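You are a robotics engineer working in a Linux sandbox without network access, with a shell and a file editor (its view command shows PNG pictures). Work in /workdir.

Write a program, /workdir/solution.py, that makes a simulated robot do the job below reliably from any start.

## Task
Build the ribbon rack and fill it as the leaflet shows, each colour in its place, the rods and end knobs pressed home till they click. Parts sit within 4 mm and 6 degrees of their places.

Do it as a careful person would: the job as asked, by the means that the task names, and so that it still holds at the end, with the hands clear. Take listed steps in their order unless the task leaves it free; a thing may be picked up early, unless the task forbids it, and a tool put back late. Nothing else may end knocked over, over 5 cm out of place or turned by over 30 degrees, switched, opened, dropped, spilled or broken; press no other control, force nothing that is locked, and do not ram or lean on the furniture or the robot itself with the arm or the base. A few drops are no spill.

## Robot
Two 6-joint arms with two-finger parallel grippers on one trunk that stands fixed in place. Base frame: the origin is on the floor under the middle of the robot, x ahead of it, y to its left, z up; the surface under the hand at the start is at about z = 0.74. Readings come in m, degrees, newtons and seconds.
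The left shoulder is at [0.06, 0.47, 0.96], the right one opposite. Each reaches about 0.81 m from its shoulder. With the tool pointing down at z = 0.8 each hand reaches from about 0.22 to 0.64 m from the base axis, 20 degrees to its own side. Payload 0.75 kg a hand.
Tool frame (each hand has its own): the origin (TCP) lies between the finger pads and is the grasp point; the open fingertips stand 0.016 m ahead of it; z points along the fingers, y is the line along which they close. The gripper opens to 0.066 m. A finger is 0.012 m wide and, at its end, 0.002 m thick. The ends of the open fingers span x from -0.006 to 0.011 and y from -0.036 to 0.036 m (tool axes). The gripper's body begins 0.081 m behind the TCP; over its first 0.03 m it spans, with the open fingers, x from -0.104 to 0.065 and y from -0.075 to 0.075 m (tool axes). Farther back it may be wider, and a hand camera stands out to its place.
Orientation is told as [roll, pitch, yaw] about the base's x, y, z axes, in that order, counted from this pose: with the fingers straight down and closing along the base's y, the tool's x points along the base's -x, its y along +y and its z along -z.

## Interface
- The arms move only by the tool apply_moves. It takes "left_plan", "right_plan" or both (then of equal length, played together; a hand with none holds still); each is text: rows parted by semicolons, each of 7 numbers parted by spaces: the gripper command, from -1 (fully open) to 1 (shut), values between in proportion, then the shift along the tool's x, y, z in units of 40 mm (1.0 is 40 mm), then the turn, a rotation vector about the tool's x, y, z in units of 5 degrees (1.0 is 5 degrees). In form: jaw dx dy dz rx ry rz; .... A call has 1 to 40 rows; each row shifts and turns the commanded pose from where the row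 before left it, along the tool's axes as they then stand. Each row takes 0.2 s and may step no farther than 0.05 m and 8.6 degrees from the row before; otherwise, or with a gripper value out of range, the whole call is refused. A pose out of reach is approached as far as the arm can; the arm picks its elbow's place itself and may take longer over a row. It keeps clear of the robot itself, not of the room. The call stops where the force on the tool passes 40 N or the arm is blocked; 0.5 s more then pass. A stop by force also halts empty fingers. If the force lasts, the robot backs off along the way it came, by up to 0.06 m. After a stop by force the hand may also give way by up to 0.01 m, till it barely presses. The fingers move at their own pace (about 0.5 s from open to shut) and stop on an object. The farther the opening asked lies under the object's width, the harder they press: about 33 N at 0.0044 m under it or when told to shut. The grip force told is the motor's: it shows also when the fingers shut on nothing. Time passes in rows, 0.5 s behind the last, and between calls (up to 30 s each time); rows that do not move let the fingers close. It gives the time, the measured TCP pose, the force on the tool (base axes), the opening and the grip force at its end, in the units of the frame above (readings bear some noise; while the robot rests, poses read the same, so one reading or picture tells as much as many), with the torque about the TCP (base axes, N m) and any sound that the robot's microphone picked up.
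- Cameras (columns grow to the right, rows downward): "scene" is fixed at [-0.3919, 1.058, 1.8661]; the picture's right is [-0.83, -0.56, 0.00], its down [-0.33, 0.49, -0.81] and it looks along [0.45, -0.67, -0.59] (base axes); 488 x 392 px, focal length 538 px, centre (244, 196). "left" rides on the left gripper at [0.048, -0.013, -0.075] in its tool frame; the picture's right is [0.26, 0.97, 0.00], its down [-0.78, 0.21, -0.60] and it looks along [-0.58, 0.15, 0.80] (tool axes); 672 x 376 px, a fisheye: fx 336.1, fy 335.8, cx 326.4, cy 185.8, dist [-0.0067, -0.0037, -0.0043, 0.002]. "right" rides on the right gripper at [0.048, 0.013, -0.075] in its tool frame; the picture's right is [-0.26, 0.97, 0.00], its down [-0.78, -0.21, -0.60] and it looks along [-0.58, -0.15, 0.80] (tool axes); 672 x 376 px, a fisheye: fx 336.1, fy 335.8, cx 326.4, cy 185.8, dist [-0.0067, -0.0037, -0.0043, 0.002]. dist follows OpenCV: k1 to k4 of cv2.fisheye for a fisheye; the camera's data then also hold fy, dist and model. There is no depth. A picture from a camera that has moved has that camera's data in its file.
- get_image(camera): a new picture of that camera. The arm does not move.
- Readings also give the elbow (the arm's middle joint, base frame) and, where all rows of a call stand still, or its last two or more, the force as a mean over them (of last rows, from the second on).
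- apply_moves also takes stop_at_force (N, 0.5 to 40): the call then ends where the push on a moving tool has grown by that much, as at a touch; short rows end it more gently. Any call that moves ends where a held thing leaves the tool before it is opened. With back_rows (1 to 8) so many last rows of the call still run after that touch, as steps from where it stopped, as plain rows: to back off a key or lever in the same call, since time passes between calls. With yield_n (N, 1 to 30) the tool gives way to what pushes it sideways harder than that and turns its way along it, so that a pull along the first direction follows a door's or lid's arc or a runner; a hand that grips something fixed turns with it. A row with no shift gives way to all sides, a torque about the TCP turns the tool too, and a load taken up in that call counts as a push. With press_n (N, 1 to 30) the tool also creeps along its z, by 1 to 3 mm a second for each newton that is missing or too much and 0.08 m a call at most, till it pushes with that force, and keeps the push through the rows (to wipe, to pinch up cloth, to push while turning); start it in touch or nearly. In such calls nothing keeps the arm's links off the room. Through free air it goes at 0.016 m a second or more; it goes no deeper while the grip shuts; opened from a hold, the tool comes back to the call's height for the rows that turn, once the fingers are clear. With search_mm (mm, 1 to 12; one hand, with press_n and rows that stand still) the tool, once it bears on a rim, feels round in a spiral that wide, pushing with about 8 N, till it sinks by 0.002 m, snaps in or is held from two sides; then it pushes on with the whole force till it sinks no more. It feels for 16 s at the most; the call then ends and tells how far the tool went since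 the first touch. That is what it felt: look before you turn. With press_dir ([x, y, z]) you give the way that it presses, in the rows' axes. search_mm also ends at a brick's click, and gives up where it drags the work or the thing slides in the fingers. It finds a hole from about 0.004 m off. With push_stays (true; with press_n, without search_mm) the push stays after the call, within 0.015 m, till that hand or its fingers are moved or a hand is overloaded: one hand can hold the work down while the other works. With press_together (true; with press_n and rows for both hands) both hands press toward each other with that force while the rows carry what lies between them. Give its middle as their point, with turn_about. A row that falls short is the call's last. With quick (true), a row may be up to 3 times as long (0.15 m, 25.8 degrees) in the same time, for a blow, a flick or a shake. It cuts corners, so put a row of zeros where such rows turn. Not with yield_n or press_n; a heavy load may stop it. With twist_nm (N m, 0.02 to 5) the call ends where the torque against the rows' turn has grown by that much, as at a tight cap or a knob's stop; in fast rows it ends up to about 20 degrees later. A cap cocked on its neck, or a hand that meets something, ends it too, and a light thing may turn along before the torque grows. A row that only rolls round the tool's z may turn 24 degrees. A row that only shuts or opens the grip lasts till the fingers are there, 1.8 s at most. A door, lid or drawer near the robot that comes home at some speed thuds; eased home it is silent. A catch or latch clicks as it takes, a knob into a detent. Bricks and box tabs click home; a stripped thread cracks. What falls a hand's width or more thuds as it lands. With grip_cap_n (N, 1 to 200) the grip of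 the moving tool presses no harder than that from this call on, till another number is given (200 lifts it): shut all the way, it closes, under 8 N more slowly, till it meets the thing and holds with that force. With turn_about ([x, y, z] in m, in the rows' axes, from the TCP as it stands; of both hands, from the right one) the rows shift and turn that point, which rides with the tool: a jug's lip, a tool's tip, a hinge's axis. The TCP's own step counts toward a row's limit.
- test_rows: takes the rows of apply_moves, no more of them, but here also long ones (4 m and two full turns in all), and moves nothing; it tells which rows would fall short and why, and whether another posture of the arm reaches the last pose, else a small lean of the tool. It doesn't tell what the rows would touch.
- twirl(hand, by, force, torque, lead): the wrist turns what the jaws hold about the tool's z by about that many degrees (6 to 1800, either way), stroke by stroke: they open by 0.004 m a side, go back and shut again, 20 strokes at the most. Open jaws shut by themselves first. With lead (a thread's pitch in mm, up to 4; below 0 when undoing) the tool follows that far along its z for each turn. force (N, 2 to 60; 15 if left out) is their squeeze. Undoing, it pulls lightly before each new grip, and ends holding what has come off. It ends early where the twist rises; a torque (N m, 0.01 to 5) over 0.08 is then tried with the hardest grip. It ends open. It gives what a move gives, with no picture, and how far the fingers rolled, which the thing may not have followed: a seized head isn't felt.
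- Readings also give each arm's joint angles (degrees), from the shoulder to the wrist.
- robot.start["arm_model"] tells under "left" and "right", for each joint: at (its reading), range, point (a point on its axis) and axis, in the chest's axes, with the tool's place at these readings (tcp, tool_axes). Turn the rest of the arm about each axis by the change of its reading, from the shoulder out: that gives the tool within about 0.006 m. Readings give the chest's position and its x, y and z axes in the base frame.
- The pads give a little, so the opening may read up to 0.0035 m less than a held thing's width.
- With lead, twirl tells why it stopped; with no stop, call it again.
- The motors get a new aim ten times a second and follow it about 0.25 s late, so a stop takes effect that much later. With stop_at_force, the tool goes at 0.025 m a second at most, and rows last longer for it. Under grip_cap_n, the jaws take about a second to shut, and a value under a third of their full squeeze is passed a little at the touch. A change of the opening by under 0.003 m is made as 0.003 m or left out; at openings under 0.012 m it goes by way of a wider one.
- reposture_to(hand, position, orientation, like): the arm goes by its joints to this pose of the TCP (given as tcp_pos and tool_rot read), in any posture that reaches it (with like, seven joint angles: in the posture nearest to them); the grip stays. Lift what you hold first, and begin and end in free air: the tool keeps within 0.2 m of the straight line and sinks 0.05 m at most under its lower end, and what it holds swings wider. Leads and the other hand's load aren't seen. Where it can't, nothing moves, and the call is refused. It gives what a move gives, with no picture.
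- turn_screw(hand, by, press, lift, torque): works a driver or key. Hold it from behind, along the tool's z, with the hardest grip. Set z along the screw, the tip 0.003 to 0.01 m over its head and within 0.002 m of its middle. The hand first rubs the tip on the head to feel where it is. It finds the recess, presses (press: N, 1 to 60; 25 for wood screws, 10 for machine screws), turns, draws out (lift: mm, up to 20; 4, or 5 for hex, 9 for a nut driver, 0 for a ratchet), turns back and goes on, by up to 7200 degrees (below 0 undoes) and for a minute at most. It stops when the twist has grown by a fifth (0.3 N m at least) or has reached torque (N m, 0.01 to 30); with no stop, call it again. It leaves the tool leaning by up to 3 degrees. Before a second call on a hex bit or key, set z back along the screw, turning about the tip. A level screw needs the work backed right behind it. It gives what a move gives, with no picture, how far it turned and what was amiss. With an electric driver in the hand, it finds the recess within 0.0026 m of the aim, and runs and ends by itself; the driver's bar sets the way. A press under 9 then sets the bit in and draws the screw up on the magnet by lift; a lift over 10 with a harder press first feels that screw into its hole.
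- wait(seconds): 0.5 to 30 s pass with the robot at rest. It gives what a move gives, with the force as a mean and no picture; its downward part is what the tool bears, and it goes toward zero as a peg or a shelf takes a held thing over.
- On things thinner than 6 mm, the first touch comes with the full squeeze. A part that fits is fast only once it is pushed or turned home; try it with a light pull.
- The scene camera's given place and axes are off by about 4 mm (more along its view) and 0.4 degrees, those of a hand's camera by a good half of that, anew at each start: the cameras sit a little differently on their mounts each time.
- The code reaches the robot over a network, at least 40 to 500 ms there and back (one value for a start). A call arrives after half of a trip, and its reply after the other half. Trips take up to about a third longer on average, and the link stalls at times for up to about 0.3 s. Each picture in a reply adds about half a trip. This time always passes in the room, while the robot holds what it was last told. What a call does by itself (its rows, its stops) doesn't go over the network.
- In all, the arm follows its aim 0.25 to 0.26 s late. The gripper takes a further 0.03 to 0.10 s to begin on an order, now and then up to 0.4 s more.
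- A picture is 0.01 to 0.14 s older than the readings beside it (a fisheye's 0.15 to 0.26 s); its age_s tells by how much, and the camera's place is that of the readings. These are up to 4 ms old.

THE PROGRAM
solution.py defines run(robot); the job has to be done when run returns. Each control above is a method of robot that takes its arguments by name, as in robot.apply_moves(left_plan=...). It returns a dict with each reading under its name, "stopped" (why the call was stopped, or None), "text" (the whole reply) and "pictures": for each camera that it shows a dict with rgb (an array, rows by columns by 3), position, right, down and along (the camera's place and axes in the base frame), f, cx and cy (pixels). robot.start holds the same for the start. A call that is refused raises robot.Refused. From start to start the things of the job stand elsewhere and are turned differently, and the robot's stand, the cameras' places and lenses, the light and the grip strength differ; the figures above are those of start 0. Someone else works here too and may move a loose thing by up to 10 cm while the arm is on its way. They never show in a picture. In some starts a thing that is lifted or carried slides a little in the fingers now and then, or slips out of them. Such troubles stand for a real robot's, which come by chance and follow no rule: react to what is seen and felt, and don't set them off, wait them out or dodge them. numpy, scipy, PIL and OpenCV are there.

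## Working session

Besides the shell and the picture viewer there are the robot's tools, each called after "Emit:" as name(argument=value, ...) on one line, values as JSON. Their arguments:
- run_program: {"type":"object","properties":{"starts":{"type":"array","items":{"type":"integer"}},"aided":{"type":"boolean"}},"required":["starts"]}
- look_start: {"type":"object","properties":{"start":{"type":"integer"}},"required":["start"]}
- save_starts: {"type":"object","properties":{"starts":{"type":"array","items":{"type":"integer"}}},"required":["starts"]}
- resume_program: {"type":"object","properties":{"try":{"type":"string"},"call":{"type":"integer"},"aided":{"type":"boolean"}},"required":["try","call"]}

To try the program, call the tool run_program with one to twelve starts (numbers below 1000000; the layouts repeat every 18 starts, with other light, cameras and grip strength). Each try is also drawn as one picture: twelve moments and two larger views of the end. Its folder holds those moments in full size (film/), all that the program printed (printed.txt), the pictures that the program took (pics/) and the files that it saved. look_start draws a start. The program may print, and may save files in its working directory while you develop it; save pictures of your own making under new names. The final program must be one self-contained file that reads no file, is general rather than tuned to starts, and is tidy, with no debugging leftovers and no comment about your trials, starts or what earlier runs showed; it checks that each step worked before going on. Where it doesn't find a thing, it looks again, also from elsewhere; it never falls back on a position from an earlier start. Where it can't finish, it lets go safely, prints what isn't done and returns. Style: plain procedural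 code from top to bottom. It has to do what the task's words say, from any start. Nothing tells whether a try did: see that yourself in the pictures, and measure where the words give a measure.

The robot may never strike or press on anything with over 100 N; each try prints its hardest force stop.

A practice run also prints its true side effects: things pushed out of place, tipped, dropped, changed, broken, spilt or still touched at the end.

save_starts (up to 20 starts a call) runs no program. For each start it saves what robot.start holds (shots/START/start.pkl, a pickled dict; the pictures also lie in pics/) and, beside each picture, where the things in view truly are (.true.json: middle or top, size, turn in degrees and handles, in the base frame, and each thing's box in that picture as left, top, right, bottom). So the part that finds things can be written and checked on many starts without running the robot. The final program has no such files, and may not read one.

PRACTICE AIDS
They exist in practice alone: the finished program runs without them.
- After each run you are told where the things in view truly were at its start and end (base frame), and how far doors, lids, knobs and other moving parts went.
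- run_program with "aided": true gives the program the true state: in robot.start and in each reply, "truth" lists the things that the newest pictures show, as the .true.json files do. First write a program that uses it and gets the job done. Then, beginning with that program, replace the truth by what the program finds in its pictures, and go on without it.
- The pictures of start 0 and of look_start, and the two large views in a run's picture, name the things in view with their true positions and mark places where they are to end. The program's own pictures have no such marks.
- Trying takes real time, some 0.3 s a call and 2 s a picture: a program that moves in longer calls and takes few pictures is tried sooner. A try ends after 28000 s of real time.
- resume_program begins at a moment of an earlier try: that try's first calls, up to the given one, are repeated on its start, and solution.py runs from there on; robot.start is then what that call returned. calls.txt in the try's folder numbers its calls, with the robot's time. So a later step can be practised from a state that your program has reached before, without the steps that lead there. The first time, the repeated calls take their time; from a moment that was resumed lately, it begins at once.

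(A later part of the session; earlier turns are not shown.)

Emit:
run_program(starts=[576,577,578,579,580,581,582,583,584,585,586,587])

```text
start 576: the program ran to its end; ended at 1205 s after 670 calls; force stops 0; side effects: none; picture: runs/065_start576/film.png
truly, at the start (base frame, m): rack base middle [0.453, -0.111, 0.754], turned -103.0 degrees; rack upright middle [0.458, 0.303, 0.828], turned -3.0 degrees; ribbon spool middle [0.446, -0.364, 0.774], turned -3.0 degrees; ribbon spool middle [0.541, -0.425, 0.774], turned -3.0 degrees; ribbon spool middle [0.348, -0.359, 0.774], turned -3.0 degrees; ribbon spool middle [0.546, -0.313, 0.774], turned -3.0 degrees; ribbon spool middle [0.44, -0.476, 0.774], turned -3.0 degrees; ribbon spool middle [0.345, -0.415, 0.774], turned -3.0 degrees; ribbon spool middle [0.544, -0.369, 0.774], turned -3.0 degrees; ribbon spool middle [0.342, -0.471, 0.774], turned -3.0 degrees; ribbon spool middle [0.449, -0.308, 0.774], turned -3.0 degrees; ribbon spool middle [0.538, -0.481, 0.774], turned -3.0 degrees; ribbon spool middle [0.351, -0.303, 0.774], turned -3.0 degrees; ribbon spool middle [0.443, -0.42, 0.774], turned -3.0 degrees; guide bar middle [0.335, 0.163, 0.766], turned -132.0 degrees; long rod middle [0.572, 0.183, 0.762], turned -3.0 degrees
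truly, at the end (base frame, m): rack base middle [0.398, -0.051, 0.754], turned -98.0 degrees; rack upright middle [0.423, 0.02, 0.828], turned -8.0 degrees; ribbon spool middle [0.348, 0.004, 0.807], turned 171.0 degrees; ribbon spool middle [0.345, -0.013, 0.807], turned -8.0 degrees; ribbon spool middle [0.342, -0.031, 0.807], turned 172.0 degrees; ribbon spool middle [0.341, -0.049, 0.807], turned -7.0 degrees; ribbon spool middle [0.338, -0.068, 0.806], turned -8.0 degrees; ribbon spool middle [0.419, -0.007, 0.842], turned 172.0 degrees; ribbon spool middle [0.411, -0.062, 0.842], turned 172.0 degrees; ribbon spool middle [0.414, -0.043, 0.842], turned -8.0 degrees; ribbon spool middle [0.416, -0.025, 0.842], turned 172.0 degrees; ribbon spool middle [0.484, -0.055, 0.877], turned -8.0 degrees; ribbon spool middle [0.487, -0.036, 0.877], turned 172.0 degrees; ribbon spool middle [0.49, -0.019, 0.877], turned 172.0 degrees; guide bar middle [0.292, -0.045, 0.776], turned 82.0 degrees; end knob middle [0.335, -0.089, 0.808], turned 171.0 degrees
bar: the bar has slipped from the fingers
The rack is built and filled.

start 577: the program ran to its end; ended at 1162 s after 637 calls; force stops 0; side effects: none; picture: runs/065_start577/film.png
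truly, at the start (base frame, m): rack base middle [0.507, -0.037, 0.754], turned -100.0 degrees; rack upright middle [0.481, 0.385, 0.828], turned -4.0 degrees; ribbon spool middle [0.482, -0.292, 0.774], turned -7.0 degrees; ribbon spool middle [0.572, -0.361, 0.774], turned -7.0 degrees; ribbon spool middle [0.384, -0.28, 0.774], turned -7.0 degrees; ribbon spool middle [0.586, -0.249, 0.774], turned -7.0 degrees; ribbon spool middle [0.467, -0.403, 0.774], turned -7.0 degrees; ribbon spool middle [0.377, -0.335, 0.774], turned -7.0 degrees; ribbon spool middle [0.579, -0.305, 0.774], turned -7.0 degrees; ribbon spool middle [0.37, -0.391, 0.774], turned -7.0 degrees; ribbon spool middle [0.489, -0.237, 0.774], turned -7.0 degrees; ribbon spool middle [0.564, -0.416, 0.774], turned -7.0 degrees; ribbon spool middle [0.392, -0.224, 0.774], turned -7.0 degrees; ribbon spool middle [0.474, -0.348, 0.774], turned -7.0 degrees; guide bar middle [0.362, 0.272, 0.768], turned -94.0 degrees; long rod middle [0.593, 0.264, 0.762], turned -4.0 degrees
truly, at the end (base frame, m): rack base middle [0.42, -0.05, 0.754], turned -94.0 degrees; rack upright middle [0.44, 0.023, 0.828], turned -4.0 degrees; ribbon spool middle [0.366, 0.002, 0.807], turned 175.0 degrees; ribbon spool middle [0.366, -0.017, 0.807], turned -5.0 degrees; ribbon spool middle [0.364, -0.035, 0.807], turned 176.0 degrees; ribbon spool middle [0.362, -0.053, 0.807], turned -4.0 degrees; ribbon spool middle [0.362, -0.071, 0.806], turned -5.0 degrees; ribbon spool middle [0.438, -0.004, 0.842], turned 176.0 degrees; ribbon spool middle [0.434, -0.06, 0.841], turned 176.0 degrees; ribbon spool middle [0.435, -0.041, 0.842], turned -4.0 degrees; ribbon spool middle [0.438, -0.022, 0.842], turned -4.0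 degrees; ribbon spool middle [0.507, -0.047, 0.877], turned -4.0 degrees; ribbon spool middle [0.508, -0.028, 0.877], turned -4.0 degrees; ribbon spool middle [0.51, -0.01, 0.877], turned 176.0 degrees; guide bar middle [0.315, -0.052, 0.776], turned 86.0 degrees; end knob middle [0.36, -0.092, 0.808], turned 174.0 degrees
The rack is built and filled.

start 578: the program ran to its end; ended at 1292 s after 625 calls; force stops 0; side effects: none; picture: runs/065_start578/film.png
truly, at the start (base frame, m): rack base middle [0.438, -0.009, 0.754], turned 100.0 degrees; rack upright middle [0.466, 0.37, 0.828], turned 0.0 degrees; ribbon spool middle [0.442, -0.31, 0.774], turned 8.0 degrees; ribbon spool middle [0.546, -0.352, 0.774], turned 8.0 degrees; ribbon spool middle [0.345, -0.323, 0.774], turned 8.0 degrees; ribbon spool middle [0.531, -0.241, 0.774], turned 8.0 degrees; ribbon spool middle [0.457, -0.421, 0.774], turned 8.0 degrees; ribbon spool middle [0.352, -0.378, 0.774], turned 8.0 degrees; ribbon spool middle [0.539, -0.297, 0.774], turned 8.0 degrees; ribbon spool middle [0.359, -0.434, 0.774], turned 8.0 degrees; ribbon spool middle [0.434, -0.254, 0.774], turned 8.0 degrees; ribbon spool middle [0.554, -0.408, 0.774], turned 8.0 degrees; ribbon spool middle [0.337, -0.267, 0.774], turned 8.0 degrees; ribbon spool middle [0.449, -0.365, 0.774], turned 8.0 degrees; guide bar middle [0.314, 0.312, 0.753], turned 86.0 degrees; long rod middle [0.586, 0.256, 0.762], turned 0.0 degrees
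truly, at the end (base frame, m): rack base middle [0.392, -0.048, 0.754], turned -99.0 degrees; rack upright middle [0.419, 0.023, 0.828], turned -9.0 degrees; ribbon spool middle [0.344, 0.008, 0.807], turned -10.0 degrees; ribbon spool middle [0.342, -0.01, 0.807], turned -10.0 degrees; ribbon spool middle [0.337, -0.028, 0.807], turned -9.0 degrees; ribbon spool middle [0.335, -0.046, 0.806], turned -10.0 degrees; ribbon spool middle [0.332, -0.063, 0.806], turned -9.0 degrees; ribbon spool middle [0.415, -0.004, 0.842], turned 170.0 degrees; ribbon spool middle [0.406, -0.057, 0.842], turned 170.0 degrees; ribbon spool middle [0.409, -0.039, 0.842], turned -9.0 degrees; ribbon spool middle [0.412, -0.021, 0.842], turned -10.0 degrees; ribbon spool middle [0.48, -0.053, 0.877], turned -9.0 degrees; ribbon spool middle [0.482, -0.034, 0.877], turned 170.0 degrees; ribbon spool middle [0.485, -0.016, 0.877], turned -10.0 degrees; guide bar middle [0.287, -0.04, 0.776], turned -99.0 degrees; end knob middle [0.329, -0.084, 0.808], turned -11.0 degrees
The rack is built and filled.

start 579: the program ran to its end; ended at 1150 s after 645 calls; force stops 0; side effects: none; picture: runs/065_start579/film.png
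truly, at the start (base frame, m): rack base middle [0.427, -0.083, 0.754], turned -24.0 degrees; rack upright middle [0.451, 0.335, 0.828], turned -1.0 degrees; ribbon spool middle [0.438, -0.375, 0.774], turned 4.0 degrees; ribbon spool middle [0.54, -0.424, 0.774], turned 4.0 degrees; ribbon spool middle [0.34, -0.382, 0.774], turned 4.0 degrees; ribbon spool middle [0.532, -0.312, 0.774], turned 4.0 degrees; ribbon spool middle [0.446, -0.487, 0.774], turned 4.0 degrees; ribbon spool middle [0.344, -0.438, 0.774], turned 4.0 degrees; ribbon spool middle [0.536, -0.368, 0.774], turned 4.0 degrees; ribbon spool middle [0.348, -0.494, 0.774], turned 4.0 degrees; ribbon spool middle [0.434, -0.319, 0.774], turned 4.0 degrees; ribbon spool middle [0.544, -0.479, 0.774], turned 4.0 degrees; ribbon spool middle [0.336, -0.326, 0.774], turned 4.0 degrees; ribbon spool middle [0.442, -0.431, 0.774], turned 4.0 degrees; guide bar middle [0.331, 0.253, 0.766], turned -55.0 degrees; long rod middle [0.568, 0.219, 0.762], turned -1.0 degrees
truly, at the end (base frame, m): rack base middle [0.391, -0.044, 0.754], turned -96.0 degrees; rack upright middle [0.414, 0.028, 0.828], turned -6.0 degrees; ribbon spool middle [0.34, 0.009, 0.807], turned -7.0 degrees; ribbon spool middle [0.337, -0.008, 0.807], turned -6.0 degrees; ribbon spool middle [0.335, -0.026, 0.807], turned -6.0 degrees; ribbon spool middle [0.333, -0.044, 0.807], turned -6.0 degrees; ribbon spool middle [0.332, -0.063, 0.806], turned -6.0 degrees; ribbon spool middle [0.411, 0.0, 0.842], turned 174.0 degrees; ribbon spool middle [0.404, -0.054, 0.842], turned 174.0 degrees; ribbon spool middle [0.407, -0.035, 0.842], turned -6.0 degrees; ribbon spool middle [0.409, -0.018, 0.842], turned 176.0 degrees; ribbon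 spool middle [0.478, -0.045, 0.877], turned 174.0 degrees; ribbon spool middle [0.481, -0.027, 0.877], turned 174.0 degrees; ribbon spool middle [0.482, -0.009, 0.877], turned 174.0 degrees; guide bar middle [0.285, -0.043, 0.776], turned 84.0 degrees; end knob middle [0.329, -0.085, 0.808], turned -8.0 degrees
base: the base is not where it was
The rack is built and filled.

start 580: the program ran to its end; ended at 1089 s after 636 calls; force stops 0; side effects: none; picture: runs/065_start580/film.png
truly, at the start (base frame, m): rack base middle [0.475, -0.083, 0.754], turned -91.0 degrees; rack upright middle [0.516, 0.37, 0.828], turned 0.0 degrees; ribbon spool middle [0.487, -0.324, 0.774], turned -8.0 degrees; ribbon spool middle [0.577, -0.392, 0.774], turned -8.0 degrees; ribbon spool middle [0.39, -0.311, 0.774], turned -8.0 degrees; ribbon spool middle [0.592, -0.281, 0.774], turned -8.0 degrees; ribbon spool middle [0.472, -0.435, 0.774], turned -8.0 degrees; ribbon spool middle [0.383, -0.366, 0.774], turned -8.0 degrees; ribbon spool middle [0.584, -0.336, 0.774], turned -8.0 degrees; ribbon spool middle [0.375, -0.422, 0.774], turned -8.0 degrees; ribbon spool middle [0.495, -0.268, 0.774], turned -8.0 degrees; ribbon spool middle [0.57, -0.447, 0.774], turned -8.0 degrees; ribbon spool middle [0.397, -0.255, 0.774], turned -8.0 degrees; ribbon spool middle [0.48, -0.379, 0.774], turned -8.0 degrees; guide bar middle [0.355, 0.213, 0.763], turned -75.0 degrees; long rod middle [0.636, 0.256, 0.762], turned 0.0 degrees
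truly, at the end (base frame, m): rack base middle [0.423, -0.064, 0.754], turned -96.0 degrees; rack upright middle [0.445, 0.008, 0.828], turned -6.0 degrees; ribbon spool middle [0.37, -0.01, 0.808], turned -7.0 degrees; ribbon spool middle [0.369, -0.028, 0.807], turned -6.0 degrees; ribbon spool middle [0.367, -0.046, 0.807], turned 174.0 degrees; ribbon spool middle [0.365, -0.064, 0.807], turned -6.0 degrees; ribbon spool middle [0.363, -0.082, 0.806], turned -6.0 degrees; ribbon spool middle [0.442, -0.019, 0.842], turned 174.0 degrees; ribbon spool middle [0.438, -0.074, 0.842], turned -6.0 degrees; ribbon spool middle [0.439, -0.055, 0.842], turned -6.0 degrees; ribbon spool middle [0.441, -0.037, 0.842], turned -6.0 degrees; ribbon spool middle [0.51, -0.064, 0.877], turned -6.0 degrees; ribbon spool middle [0.513, -0.046, 0.877], turned -6.0 degrees; ribbon spool middle [0.514, -0.028, 0.877], turned -6.0 degrees; guide bar middle [0.317, -0.063, 0.776], turned 84.0 degrees; end knob middle [0.362, -0.104, 0.808], turned -8.0 degrees
The rack is built and filled.

start 581: the program ran to its end; ended at 1126 s after 656 calls; force stops 0; side effects: none; picture: runs/065_start581/film.png
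truly, at the start (base frame, m): rack base middle [0.389, -0.001, 0.754], turned -169.0 degrees; rack upright middle [0.416, 0.42, 0.828], turned 0.0 degrees; ribbon spool middle [0.417, -0.286, 0.774], turned 3.0 degrees; ribbon spool middle [0.518, -0.338, 0.774], turned 3.0 degrees; ribbon spool middle [0.319, -0.29, 0.774], turned 3.0 degrees; ribbon spool middle [0.513, -0.226, 0.774], turned 3.0 degrees; ribbon spool middle [0.422, -0.398, 0.774], turned 3.0 degrees; ribbon spool middle [0.322, -0.346, 0.774], turned 3.0 degrees; ribbon spool middle [0.515, -0.282, 0.774], turned 3.0 degrees; ribbon spool middle [0.324, -0.402, 0.774], turned 3.0 degrees; ribbon spool middle [0.415, -0.23, 0.774], turned 3.0 degrees; ribbon spool middle [0.52, -0.393, 0.774], turned 3.0 degrees; ribbon spool middle [0.317, -0.234, 0.774], turned 3.0 degrees; ribbon spool middle [0.42, -0.342, 0.774], turned 3.0 degrees; guide bar middle [0.261, 0.222, 0.763], turned 72.0 degrees; long rod middle [0.536, 0.306, 0.762], turned 0.0 degrees
truly, at the end (base frame, m): rack base middle [0.37, -0.038, 0.754], turned -108.0 degrees; rack upright middle [0.407, 0.028, 0.828], turned -18.0 degrees; ribbon spool middle [0.33, 0.024, 0.807], turned 162.0 degrees; ribbon spool middle [0.325, 0.007, 0.807], turned -18.0 degrees; ribbon spool middle [0.319, -0.01, 0.807], turned -18.0 degrees; ribbon spool middle [0.314, -0.028, 0.807], turned 162.0 degrees; ribbon spool middle [0.308, -0.045, 0.806], turned -18.0 degrees; ribbon spool middle [0.399, 0.002, 0.842], turned 162.0 degrees; ribbon spool middle [0.383, -0.051, 0.842], turned 162.0 degrees; ribbon spool middle [0.387, -0.033, 0.842], turned -17.0 degrees; ribbon spool middle [0.393, -0.016, 0.842], turned -18.0 degrees; ribbon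 spool middle [0.456, -0.057, 0.877], turned -18.0 degrees; ribbon spool middle [0.461, -0.04, 0.877], turned -18.0 degrees; ribbon spool middle [0.466, -0.022, 0.877], turned -18.0 degrees; guide bar middle [0.267, -0.015, 0.776], turned -108.0 degrees; long rod middle [0.321, -0.005, 0.809], turned 160.0 degrees
The rack is built and filled.

start 582: the program ran to its end; ended at 1147 s after 623 calls; force stops 0; side effects: none; picture: runs/065_start582/film.png
truly, at the start (base frame, m): rack base middle [0.434, -0.023, 0.754], turned -103.0 degrees; rack upright middle [0.448, 0.394, 0.828], turned 3.0 degrees; ribbon spool middle [0.459, -0.285, 0.774], turned -2.0 degrees; ribbon spool middle [0.554, -0.345, 0.774], turned -2.0 degrees; ribbon spool middle [0.361, -0.281, 0.774], turned -2.0 degrees; ribbon spool middle [0.559, -0.233, 0.774], turned -2.0 degrees; ribbon spool middle [0.454, -0.397, 0.774], turned -2.0 degrees; ribbon spool middle [0.358, -0.337, 0.774], turned -2.0 degrees; ribbon spool middle [0.557, -0.289, 0.774], turned -2.0 degrees; ribbon spool middle [0.356, -0.393, 0.774], turned -2.0 degrees; ribbon spool middle [0.461, -0.229, 0.774], turned -2.0 degrees; ribbon spool middle [0.552, -0.4, 0.774], turned -2.0 degrees; ribbon spool middle [0.363, -0.225, 0.774], turned -2.0 degrees; ribbon spool middle [0.456, -0.341, 0.774], turned -2.0 degrees; guide bar middle [0.317, 0.39, 0.763], turned -79.0 degrees; long rod middle [0.572, 0.285, 0.762], turned 3.0 degrees
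truly, at the end (base frame, m): rack base middle [0.382, -0.041, 0.754], turned -98.0 degrees; rack upright middle [0.408, 0.03, 0.828], turned -8.0 degrees; ribbon spool middle [0.333, 0.014, 0.807], turned -9.0 degrees; ribbon spool middle [0.33, -0.004, 0.807], turned -9.0 degrees; ribbon spool middle [0.327, -0.021, 0.807], turned -9.0 degrees; ribbon spool middle [0.324, -0.039, 0.807], turned -8.0 degrees; ribbon spool middle [0.323, -0.058, 0.806], turned -9.0 degrees; ribbon spool middle [0.404, 0.003, 0.843], turned 171.0 degrees; ribbon spool middle [0.395, -0.051, 0.842], turned 171.0 degrees; ribbon spool middle [0.398, -0.033, 0.842], turned 171.0 degrees; ribbon spool middle [0.401, -0.015, 0.842], turned -9.0 degrees; ribbon spool middle [0.47, -0.045, 0.877], turned -8.0 degrees; ribbon spool middle [0.472, -0.027, 0.877], turned -8.0 degrees; ribbon spool middle [0.474, -0.009, 0.877], turned 172.0 degrees; guide bar middle [0.277, -0.035, 0.776], turned -98.0 degrees; end knob middle [0.319, -0.078, 0.808], turned 171.0 degrees
The rack is built and filled.

start 583: the program ran to its end; ended at 1295 s after 631 calls; force stops 0; side effects: none; picture: runs/065_start583/film.png
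truly, at the start (base frame, m): rack base middle [0.439, -0.089, 0.754], turned -92.0 degrees; rack upright middle [0.447, 0.315, 0.828], turned -3.0 degrees; ribbon spool middle [0.437, -0.386, 0.774], turned -1.0 degrees; ribbon spool middle [0.534, -0.444, 0.774], turned -1.0 degrees; ribbon spool middle [0.339, -0.384, 0.774], turned -1.0 degrees; ribbon spool middle [0.536, -0.332, 0.774], turned -1.0 degrees; ribbon spool middle [0.435, -0.498, 0.774], turned -1.0 degrees; ribbon spool middle [0.338, -0.44, 0.774], turned -1.0 degrees; ribbon spool middle [0.535, -0.388, 0.774], turned -1.0 degrees; ribbon spool middle [0.337, -0.496, 0.774], turned -1.0 degrees; ribbon spool middle [0.438, -0.33, 0.774], turned -1.0 degrees; ribbon spool middle [0.533, -0.5, 0.774], turned -1.0 degrees; ribbon spool middle [0.34, -0.328, 0.774], turned -1.0 degrees; ribbon spool middle [0.436, -0.442, 0.774], turned -1.0 degrees; guide bar middle [0.329, 0.202, 0.768], turned -93.0 degrees; long rod middle [0.56, 0.195, 0.762], turned -3.0 degrees
truly, at the end (base frame, m): rack base middle [0.398, -0.047, 0.754], turned -97.0 degrees; rack upright middle [0.422, 0.025, 0.828], turned -7.0 degrees; ribbon spool middle [0.348, 0.007, 0.807], turned 173.0 degrees; ribbon spool middle [0.345, -0.01, 0.807], turned -7.0 degrees; ribbon spool middle [0.343, -0.028, 0.807], turned -6.0 degrees; ribbon spool middle [0.34, -0.046, 0.807], turned -7.0 degrees; ribbon spool middle [0.339, -0.066, 0.806], turned -6.0 degrees; ribbon spool middle [0.418, -0.002, 0.843], turned 173.0 degrees; ribbon spool middle [0.412, -0.056, 0.842], turned 173.0 degrees; ribbon spool middle [0.415, -0.038, 0.842], turned -5.0 degrees; ribbon spool middle [0.416, -0.02, 0.842], turned 173.0 degrees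; ribbon spool middle [0.485, -0.048, 0.877], turned -7.0 degrees; ribbon spool middle [0.487, -0.03, 0.877], turned 173.0 degrees; ribbon spool middle [0.489, -0.012, 0.877], turned 173.0 degrees; guide bar middle [0.293, -0.044, 0.776], turned -97.0 degrees; end knob middle [0.336, -0.086, 0.808], turned -8.0 degrees
The rack is built and filled.

start 584: the program ran to its end; ended at 1574 s after 720 calls; force stops 0; side effects: none; picture: runs/065_start584/film.png
truly, at the start (base frame, m): rack base middle [0.461, -0.036, 0.754], turned -73.0 degrees; rack upright middle [0.457, 0.393, 0.828], turned -12.0 degrees; ribbon spool middle [0.449, -0.324, 0.774], turned 5.0 degrees; ribbon spool middle [0.552, -0.37, 0.774], turned 5.0 degrees; ribbon spool middle [0.352, -0.333, 0.774], turned 5.0 degrees; ribbon spool middle [0.542, -0.259, 0.774], turned 5.0 degrees; ribbon spool middle [0.46, -0.435, 0.774], turned 5.0 degrees; ribbon spool middle [0.357, -0.389, 0.774], turned 5.0 degrees; ribbon spool middle [0.547, -0.314, 0.774], turned 5.0 degrees; ribbon spool middle [0.362, -0.444, 0.774], turned 5.0 degrees; ribbon spool middle [0.444, -0.268, 0.774], turned 5.0 degrees; ribbon spool middle [0.557, -0.426, 0.774], turned 5.0 degrees; ribbon spool middle [0.347, -0.277, 0.774], turned 5.0 degrees; ribbon spool middle [0.455, -0.379, 0.774], turned 5.0 degrees; guide bar middle [0.303, 0.325, 0.763], turned 54.0 degrees; long rod middle [0.55, 0.257, 0.762], turned -12.0 degrees
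truly, at the end (base frame, m): rack base middle [0.413, -0.039, 0.754], turned -99.0 degrees; rack upright middle [0.439, 0.031, 0.828], turned -9.0 degrees; ribbon spool middle [0.364, 0.017, 0.808], turned 170.0 degrees; ribbon spool middle [0.362, -0.001, 0.807], turned -10.0 degrees; ribbon spool middle [0.358, -0.018, 0.807], turned -9.0 degrees; ribbon spool middle [0.355, -0.036, 0.807], turned -9.0 degrees; ribbon spool middle [0.352, -0.055, 0.806], turned 171.0 degrees; ribbon spool middle [0.435, 0.004, 0.842], turned 170.0 degrees; ribbon spool middle [0.426, -0.049, 0.842], turned 171.0 degrees; ribbon spool middle [0.43, -0.032, 0.842], turned -9.0 degrees; ribbon spool middle [0.432, -0.014, 0.842], turned -9.0 degrees; ribbon spool middle [0.5, -0.044, 0.877], turned 171.0 degrees; ribbon spool middle [0.503, -0.027, 0.877], turned 168.0 degrees; ribbon spool middle [0.506, -0.009, 0.877], turned -10.0 degrees; guide bar middle [0.307, -0.032, 0.776], turned 81.0 degrees; end knob middle [0.349, -0.076, 0.808], turned 4.0 degrees
spool 1: the spool 1 stops short of its place
bar: the bar is not where it was
The rack is built and filled.

start 585: the program ran to its end; ended at 1247 s after 628 calls; force stops 0; side effects: none; picture: runs/065_start585/film.png
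truly, at the start (base frame, m): rack base middle [0.471, -0.061, 0.754], turned -88.0 degrees; rack upright middle [0.467, 0.356, 0.828], turned -2.0 degrees; ribbon spool middle [0.455, -0.313, 0.774], turned 5.0 degrees; ribbon spool middle [0.558, -0.359, 0.774], turned 5.0 degrees; ribbon spool middle [0.357, -0.322, 0.774], turned 5.0 degrees; ribbon spool middle [0.547, -0.248, 0.774], turned 5.0 degrees; ribbon spool middle [0.465, -0.424, 0.774], turned 5.0 degrees; ribbon spool middle [0.362, -0.377, 0.774], turned 5.0 degrees; ribbon spool middle [0.552, -0.303, 0.774], turned 5.0 degrees; ribbon spool middle [0.368, -0.433, 0.774], turned 5.0 degrees; ribbon spool middle [0.45, -0.257, 0.774], turned 5.0 degrees; ribbon spool middle [0.563, -0.415, 0.774], turned 5.0 degrees; ribbon spool middle [0.352, -0.266, 0.774], turned 5.0 degrees; ribbon spool middle [0.46, -0.368, 0.774], turned 5.0 degrees; guide bar middle [0.332, 0.169, 0.76], turned 118.0 degrees; long rod middle [0.582, 0.238, 0.762], turned -2.0 degrees
truly, at the end (base frame, m): rack base middle [0.393, -0.053, 0.754], turned -97.0 degrees; rack upright middle [0.418, 0.018, 0.828], turned -7.0 degrees; ribbon spool middle [0.343, 0.002, 0.807], turned -8.0 degrees; ribbon spool middle [0.341, -0.016, 0.807], turned -8.0 degrees; ribbon spool middle [0.338, -0.034, 0.807], turned 172.0 degrees; ribbon spool middle [0.335, -0.052, 0.807], turned -8.0 degrees; ribbon spool middle [0.334, -0.07, 0.806], turned -7.0 degrees; ribbon spool middle [0.414, -0.009, 0.842], turned 172.0 degrees; ribbon spool middle [0.407, -0.062, 0.842], turned -8.0 degrees; ribbon spool middle [0.409, -0.044, 0.842], turned -8.0 degrees; ribbon spool middle [0.412, -0.027, 0.842], turned 172.0 degrees; ribbon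 spool middle [0.481, -0.056, 0.877], turned -7.0 degrees; ribbon spool middle [0.483, -0.037, 0.877], turned -8.0 degrees; ribbon spool middle [0.485, -0.02, 0.877], turned -8.0 degrees; guide bar middle [0.288, -0.049, 0.776], turned -97.0 degrees; end knob middle [0.331, -0.092, 0.808], turned -9.0 degrees
The rack is built and filled.

start 586: the program ran to its end; ended at 1169 s after 673 calls; force stops 0; side effects: none; picture: runs/065_start586/film.png
truly, at the start (base frame, m): rack base middle [0.477, -0.037, 0.754], turned -66.0 degrees; rack upright middle [0.51, 0.387, 0.828], turned 0.0 degrees; ribbon spool middle [0.484, -0.336, 0.774], turned -3.0 degrees; ribbon spool middle [0.58, -0.397, 0.774], turned -3.0 degrees; ribbon spool middle [0.386, -0.331, 0.774], turned -3.0 degrees; ribbon spool middle [0.585, -0.285, 0.774], turned -3.0 degrees; ribbon spool middle [0.479, -0.448, 0.774], turned -3.0 degrees; ribbon spool middle [0.384, -0.387, 0.774], turned -3.0 degrees; ribbon spool middle [0.582, -0.341, 0.774], turned -3.0 degrees; ribbon spool middle [0.381, -0.443, 0.774], turned -3.0 degrees; ribbon spool middle [0.487, -0.28, 0.774], turned -3.0 degrees; ribbon spool middle [0.577, -0.452, 0.774], turned -3.0 degrees; ribbon spool middle [0.389, -0.275, 0.774], turned -3.0 degrees; ribbon spool middle [0.482, -0.392, 0.774], turned -3.0 degrees; guide bar middle [0.382, 0.332, 0.766], turned -95.0 degrees; long rod middle [0.63, 0.273, 0.762], turned 0.0 degrees
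truly, at the end (base frame, m): rack base middle [0.424, -0.038, 0.754], turned -94.0 degrees; rack upright middle [0.444, 0.035, 0.828], turned -4.0 degrees; ribbon spool middle [0.371, 0.014, 0.807], turned -4.0 degrees; ribbon spool middle [0.37, -0.004, 0.807], turned -4.0 degrees; ribbon spool middle [0.368, -0.022, 0.807], turned 176.0 degrees; ribbon spool middle [0.367, -0.041, 0.807], turned -5.0 degrees; ribbon spool middle [0.366, -0.06, 0.806], turned -4.0 degrees; ribbon spool middle [0.442, 0.008, 0.842], turned 176.0 degrees; ribbon spool middle [0.439, -0.047, 0.841], turned 176.0 degrees; ribbon spool middle [0.441, -0.029, 0.842], turned -4.0 degrees; ribbon spool middle [0.441, -0.011, 0.842], turned -4.0 degrees; ribbon spool middle [0.513, -0.034, 0.877], turned -3.0 degrees; ribbon spool middle [0.513, -0.016, 0.877], turned -4.0 degrees; ribbon spool middle [0.514, 0.002, 0.877], turned -4.0 degrees; guide bar middle [0.319, -0.041, 0.776], turned -94.0 degrees; end knob middle [0.365, -0.081, 0.808], turned -5.0 degrees
The rack is built and filled.

start 587: the program ran to its end; ended at 1126 s after 624 calls; force stops 0; side effects: none; picture: runs/065_start587/film.png
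truly, at the start (base frame, m): rack base middle [0.464, -0.067, 0.754], turned -98.0 degrees; rack upright middle [0.456, 0.379, 0.828], turned 1.0 degrees; ribbon spool middle [0.474, -0.307, 0.774], turned 0.0 degrees; ribbon spool middle [0.572, -0.363, 0.774], turned 0.0 degrees; ribbon spool middle [0.376, -0.308, 0.774], turned 0.0 degrees; ribbon spool middle [0.571, -0.251, 0.774], turned 0.0 degrees; ribbon spool middle [0.474, -0.419, 0.774], turned 0.0 degrees; ribbon spool middle [0.376, -0.364, 0.774], turned 0.0 degrees; ribbon spool middle [0.572, -0.307, 0.774], turned 0.0 degrees; ribbon spool middle [0.376, -0.42, 0.774], turned 0.0 degrees; ribbon spool middle [0.473, -0.251, 0.774], turned 0.0 degrees; ribbon spool middle [0.572, -0.419, 0.774], turned 0.0 degrees; ribbon spool middle [0.375, -0.252, 0.774], turned 0.0 degrees; ribbon spool middle [0.474, -0.363, 0.774], turned 0.0 degrees; guide bar middle [0.329, 0.199, 0.763], turned -39.0 degrees; long rod middle [0.577, 0.267, 0.762], turned 1.0 degrees
truly, at the end (base frame, m): rack base middle [0.393, -0.041, 0.754], turned -95.0 degrees; rack upright middle [0.415, 0.031, 0.828], turned -5.0 degrees; ribbon spool middle [0.34, 0.012, 0.807], turned -7.0 degrees; ribbon spool middle [0.338, -0.006, 0.807], turned -6.0 degrees; ribbon spool middle [0.338, -0.024, 0.807], turned 174.0 degrees; ribbon spool middle [0.335, -0.043, 0.807], turned -6.0 degrees; ribbon spool middle [0.333, -0.061, 0.806], turned 174.0 degrees; ribbon spool middle [0.413, 0.004, 0.842], turned 174.0 degrees; ribbon spool middle [0.407, -0.05, 0.842], turned -6.0 degrees; ribbon spool middle [0.408, -0.032, 0.842], turned -6.0 degrees; ribbon spool middle [0.411, -0.014, 0.842], turned 174.0 degrees; ribbon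 spool middle [0.48, -0.041, 0.877], turned -6.0 degrees; ribbon spool middle [0.482, -0.022, 0.877], turned -6.0 degrees; ribbon spool middle [0.483, -0.004, 0.877], turned 174.0 degrees; guide bar middle [0.287, -0.04, 0.776], turned 85.0 degrees; end knob middle [0.332, -0.082, 0.808], turned 174.0 degrees
The rack is built and filled.
```

```bash
cd /workdir; ls runs/065_start576 runs/065_start576/film; for d in runs/065_start*; do echo -n "$d snaps: "; grep -ci "snap\|click" $d/calls.txt | tr '\n' ' '; echo -n " thud: "; grep -ci "thud" $d/calls.txt; done; head -5 runs/065_start576/calls.txt | cut -c1-300
```

```text
runs/065_start576:
calls.txt
film
film.png
pics
printed.txt
solution.py

runs/065_start576/film:
00_0s.png
01_56s.png
02_103s.png
03_132s.png
04_197s.png
05_289s.png
06_402s.png
07_566s.png
08_780s.png
09_912s.png
10_1073s.png
11_1205s.png
runs/065_start576 snaps: 0  thud: 0
runs/065_start577 snaps: 0  thud: 0
runs/065_start578 snaps: 0  thud: 0
runs/065_start579 snaps: 0  thud: 0
runs/065_start580 snaps: 0  thud: 0
runs/065_start581 snaps: 0  thud: 0
runs/065_start582 snaps: 0  thud: 0
runs/065_start583 snaps: 0  thud: 0
runs/065_start584 snaps: 0  thud: 0
runs/065_start585 snaps: 0  thud: 0
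runs/065_start586 snaps: 0  thud: 0
runs/065_start587 snaps: 0  thud: 0
1 2.8 s apply_moves
2 3.0 s get_image
3 5.5 s get_image
4 9.3 s apply_moves
5 9.4 s get_image
```

View /workdir/runs/065_start584/film.png

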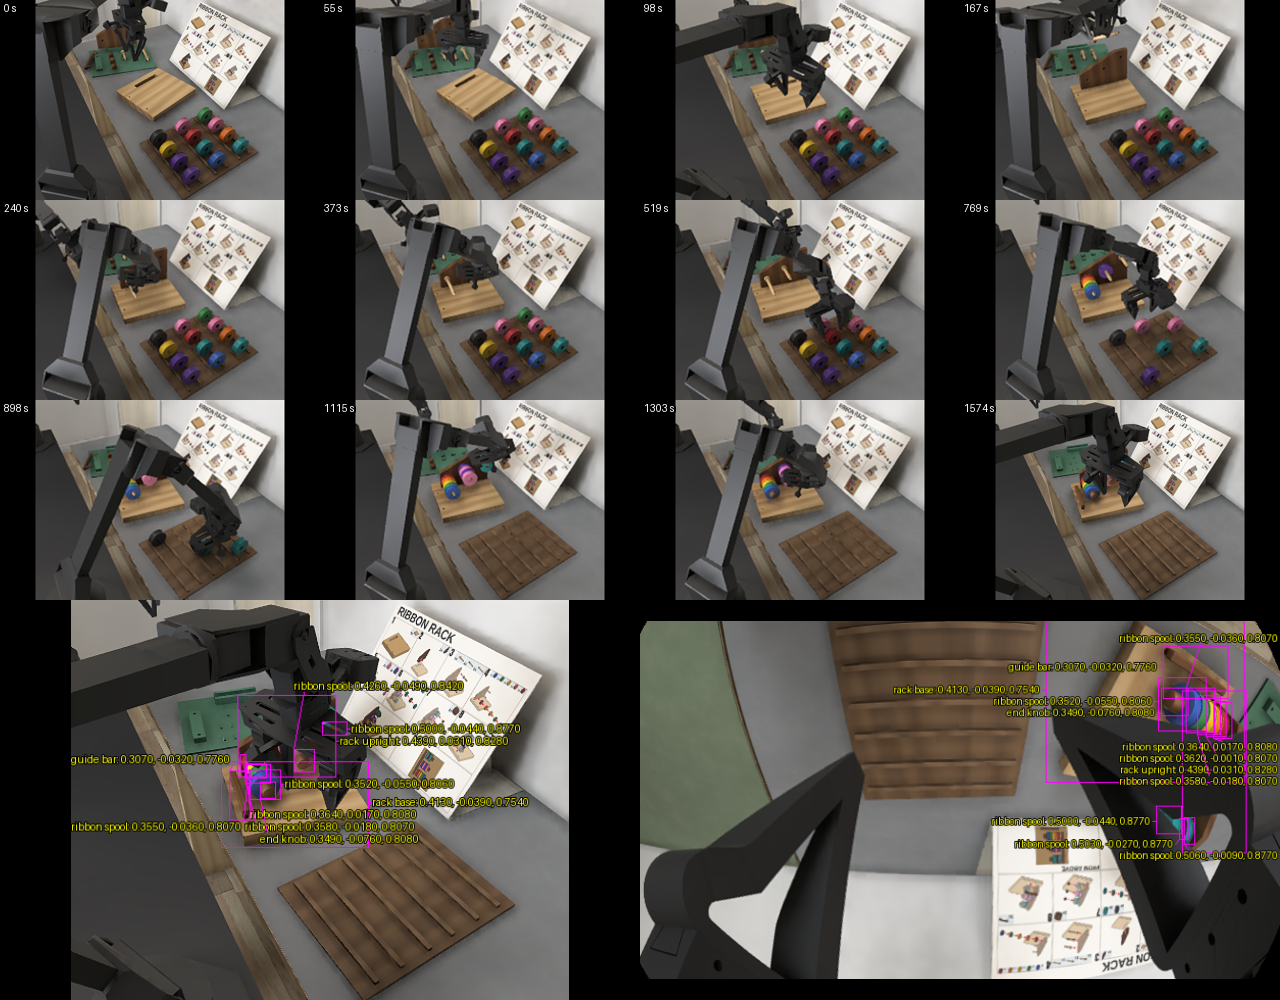

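```bash
cd /workdir; cat > /tmp/m65.py <<'E'
import glob,cv2,numpy as np
for half,rng in enumerate((range(576,582),range(582,588))):
    rows=[]
    for s in rng:
        f=sorted(glob.glob(f'runs/065_start{s}/pics/*.png'),key=lambda p:int(p.split('/')[-1].split('_')[0]))
        ims=[]
        for p in f[-2:]:
            im=cv2.imread(p)[0:300,130:540].copy()
            cv2.putText(im,f"{s} {p.split('/')[-1]}",(4,16),0,0.5,(0,255,255),1)
            ims.append(im)
        rows.append(np.hstack(ims))
    cv2.imwrite(f'/tmp/m65_{half}.png',np.vstack([np.hstack(rows[i:i+2]) for i in (0,2,4)]))
E
python3 /tmp/m65.py; ls runs/065_start576/pics | tail -4; cmp runs/065_start576/solution.py solution.py && echo same
```

```text
719_right.json
719_right.png
723_left.json
723_left.png
same
```

View /tmp/m65_0.png

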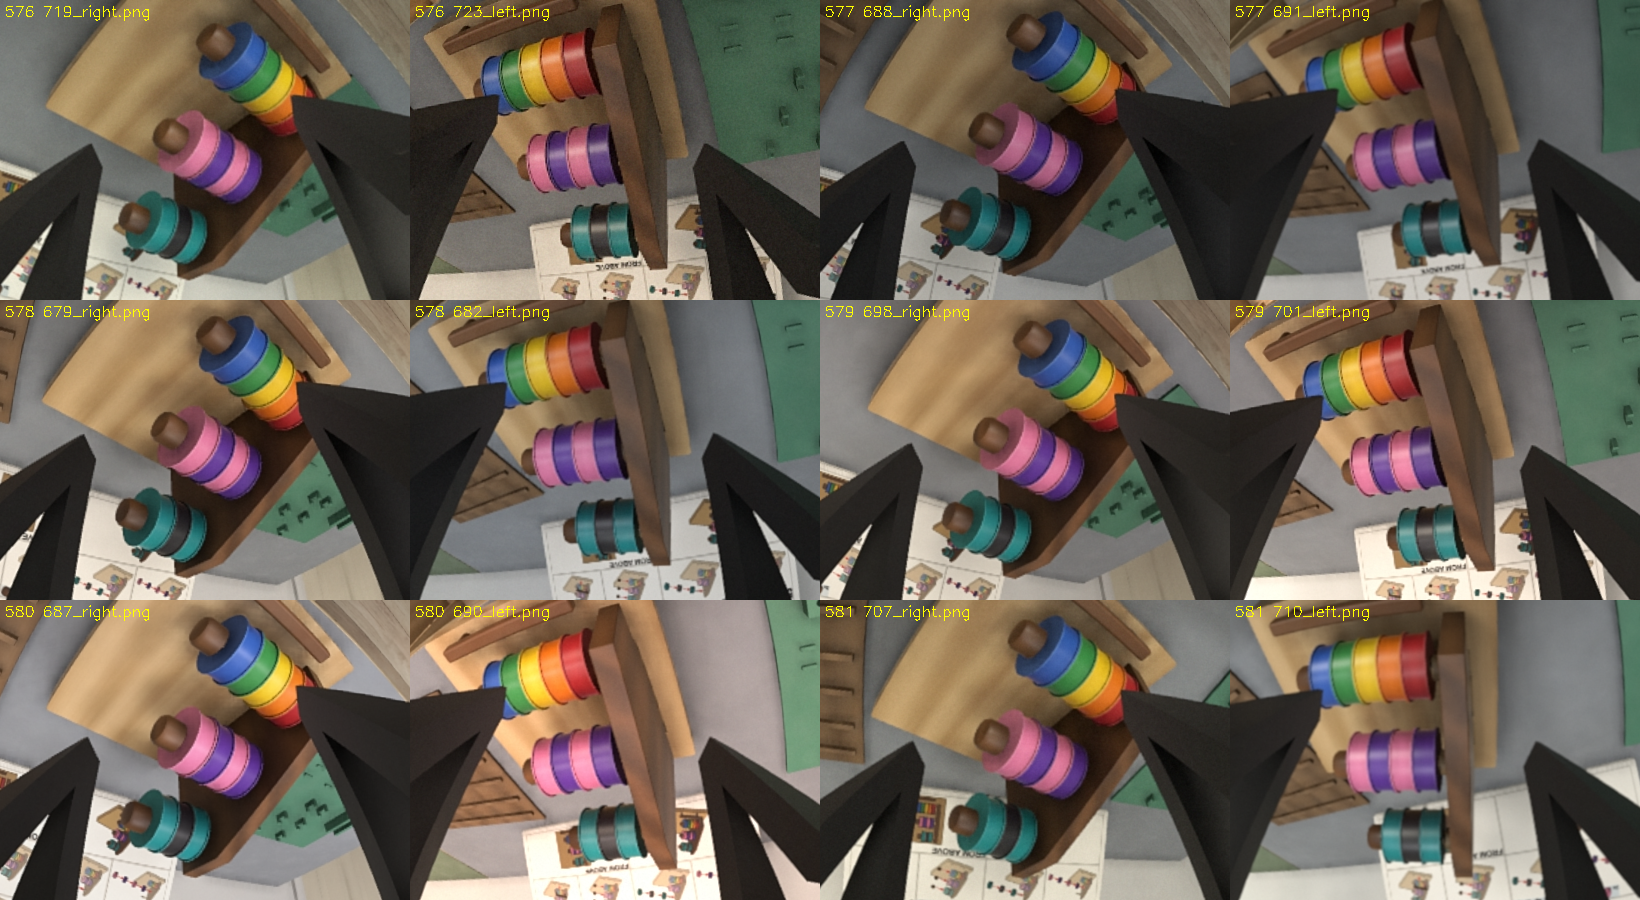

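View /tmp/m65_1.png

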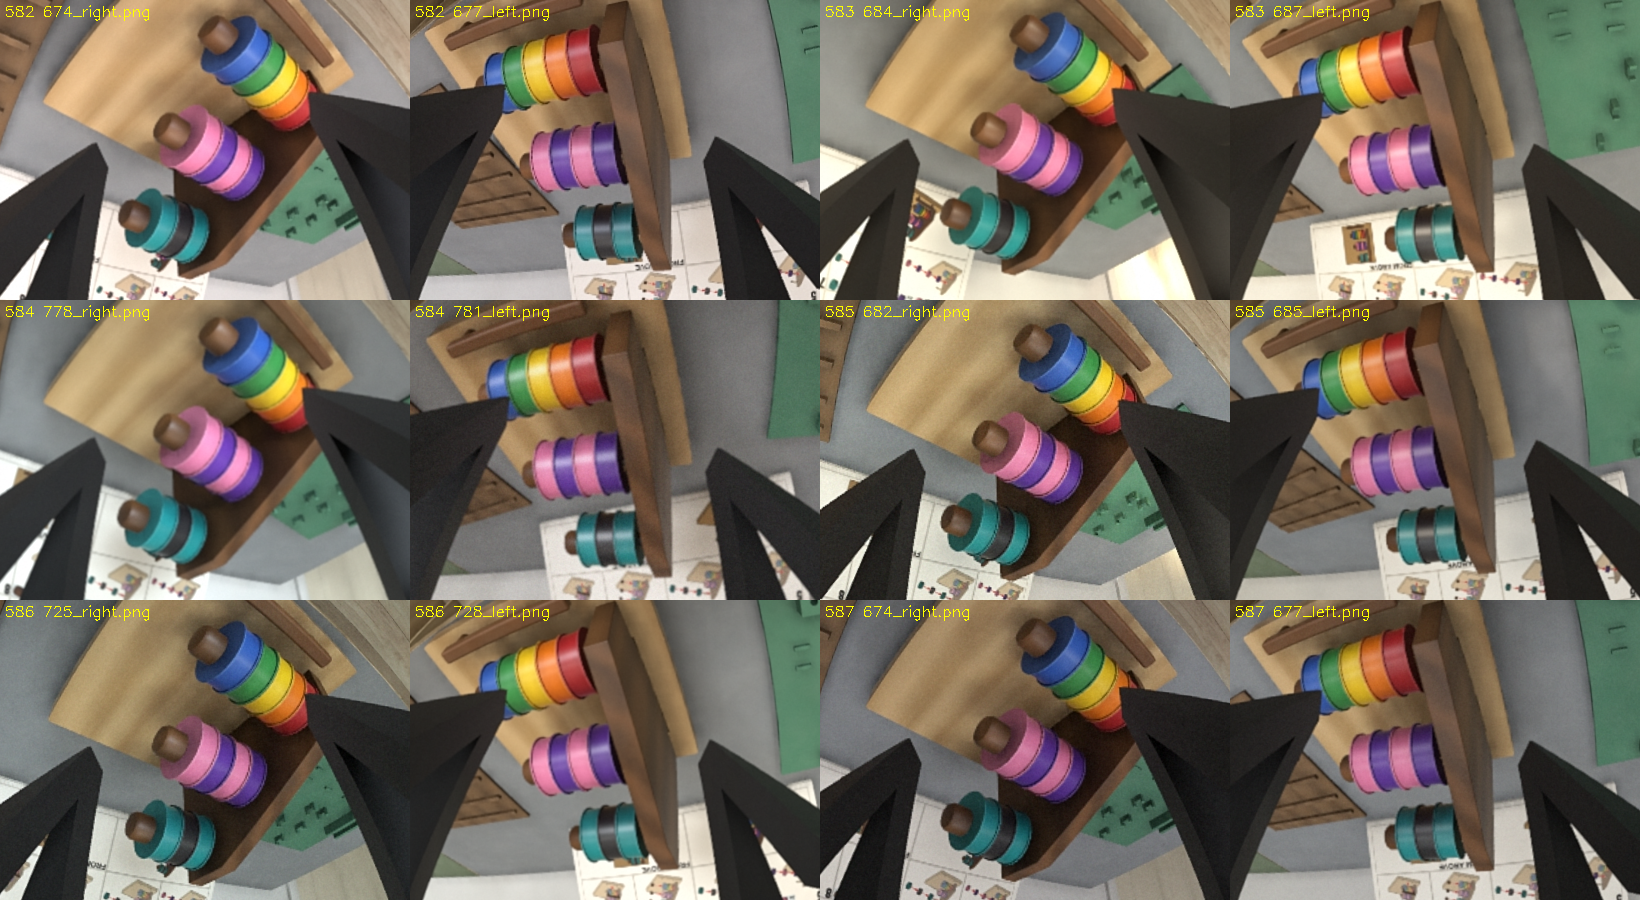

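```bash
cd /workdir; cat > /tmp/m66.py <<'E'
import glob,cv2,numpy as np,sys
def mont(s,sel,out,cols=6,scale=0.42):
    f=sorted(glob.glob(f'runs/065_start{s}/pics/*.png'),key=lambda p:int(p.split('/')[-1].split('_')[0]))
    f=f[sel]
    ims=[]
    for p in f:
        im=cv2.imread(p); im=cv2.resize(im,(int(672*scale),int(376*scale)),interpolation=cv2.INTER_AREA)
        cv2.putText(im,f"{s} {p.split('/')[-1][:-4]}",(4,14),0,0.45,(0,255,255),1); ims.append(im)
    while len(ims)%cols: ims.append(ims[0]*0)
    cv2.imwrite(out,np.vstack([np.hstack(ims[i:i+cols]) for i in range(0,len(ims),cols)]))
mont(576,slice(3,39),'/tmp/a576.png')
mont(576,slice(-42,None),'/tmp/b576.png')
E
python3 /tmp/m66.py; grep -v "apply_moves$\|get_image$" runs/065_start576/calls.txt | head
```

```text
(no output)
```

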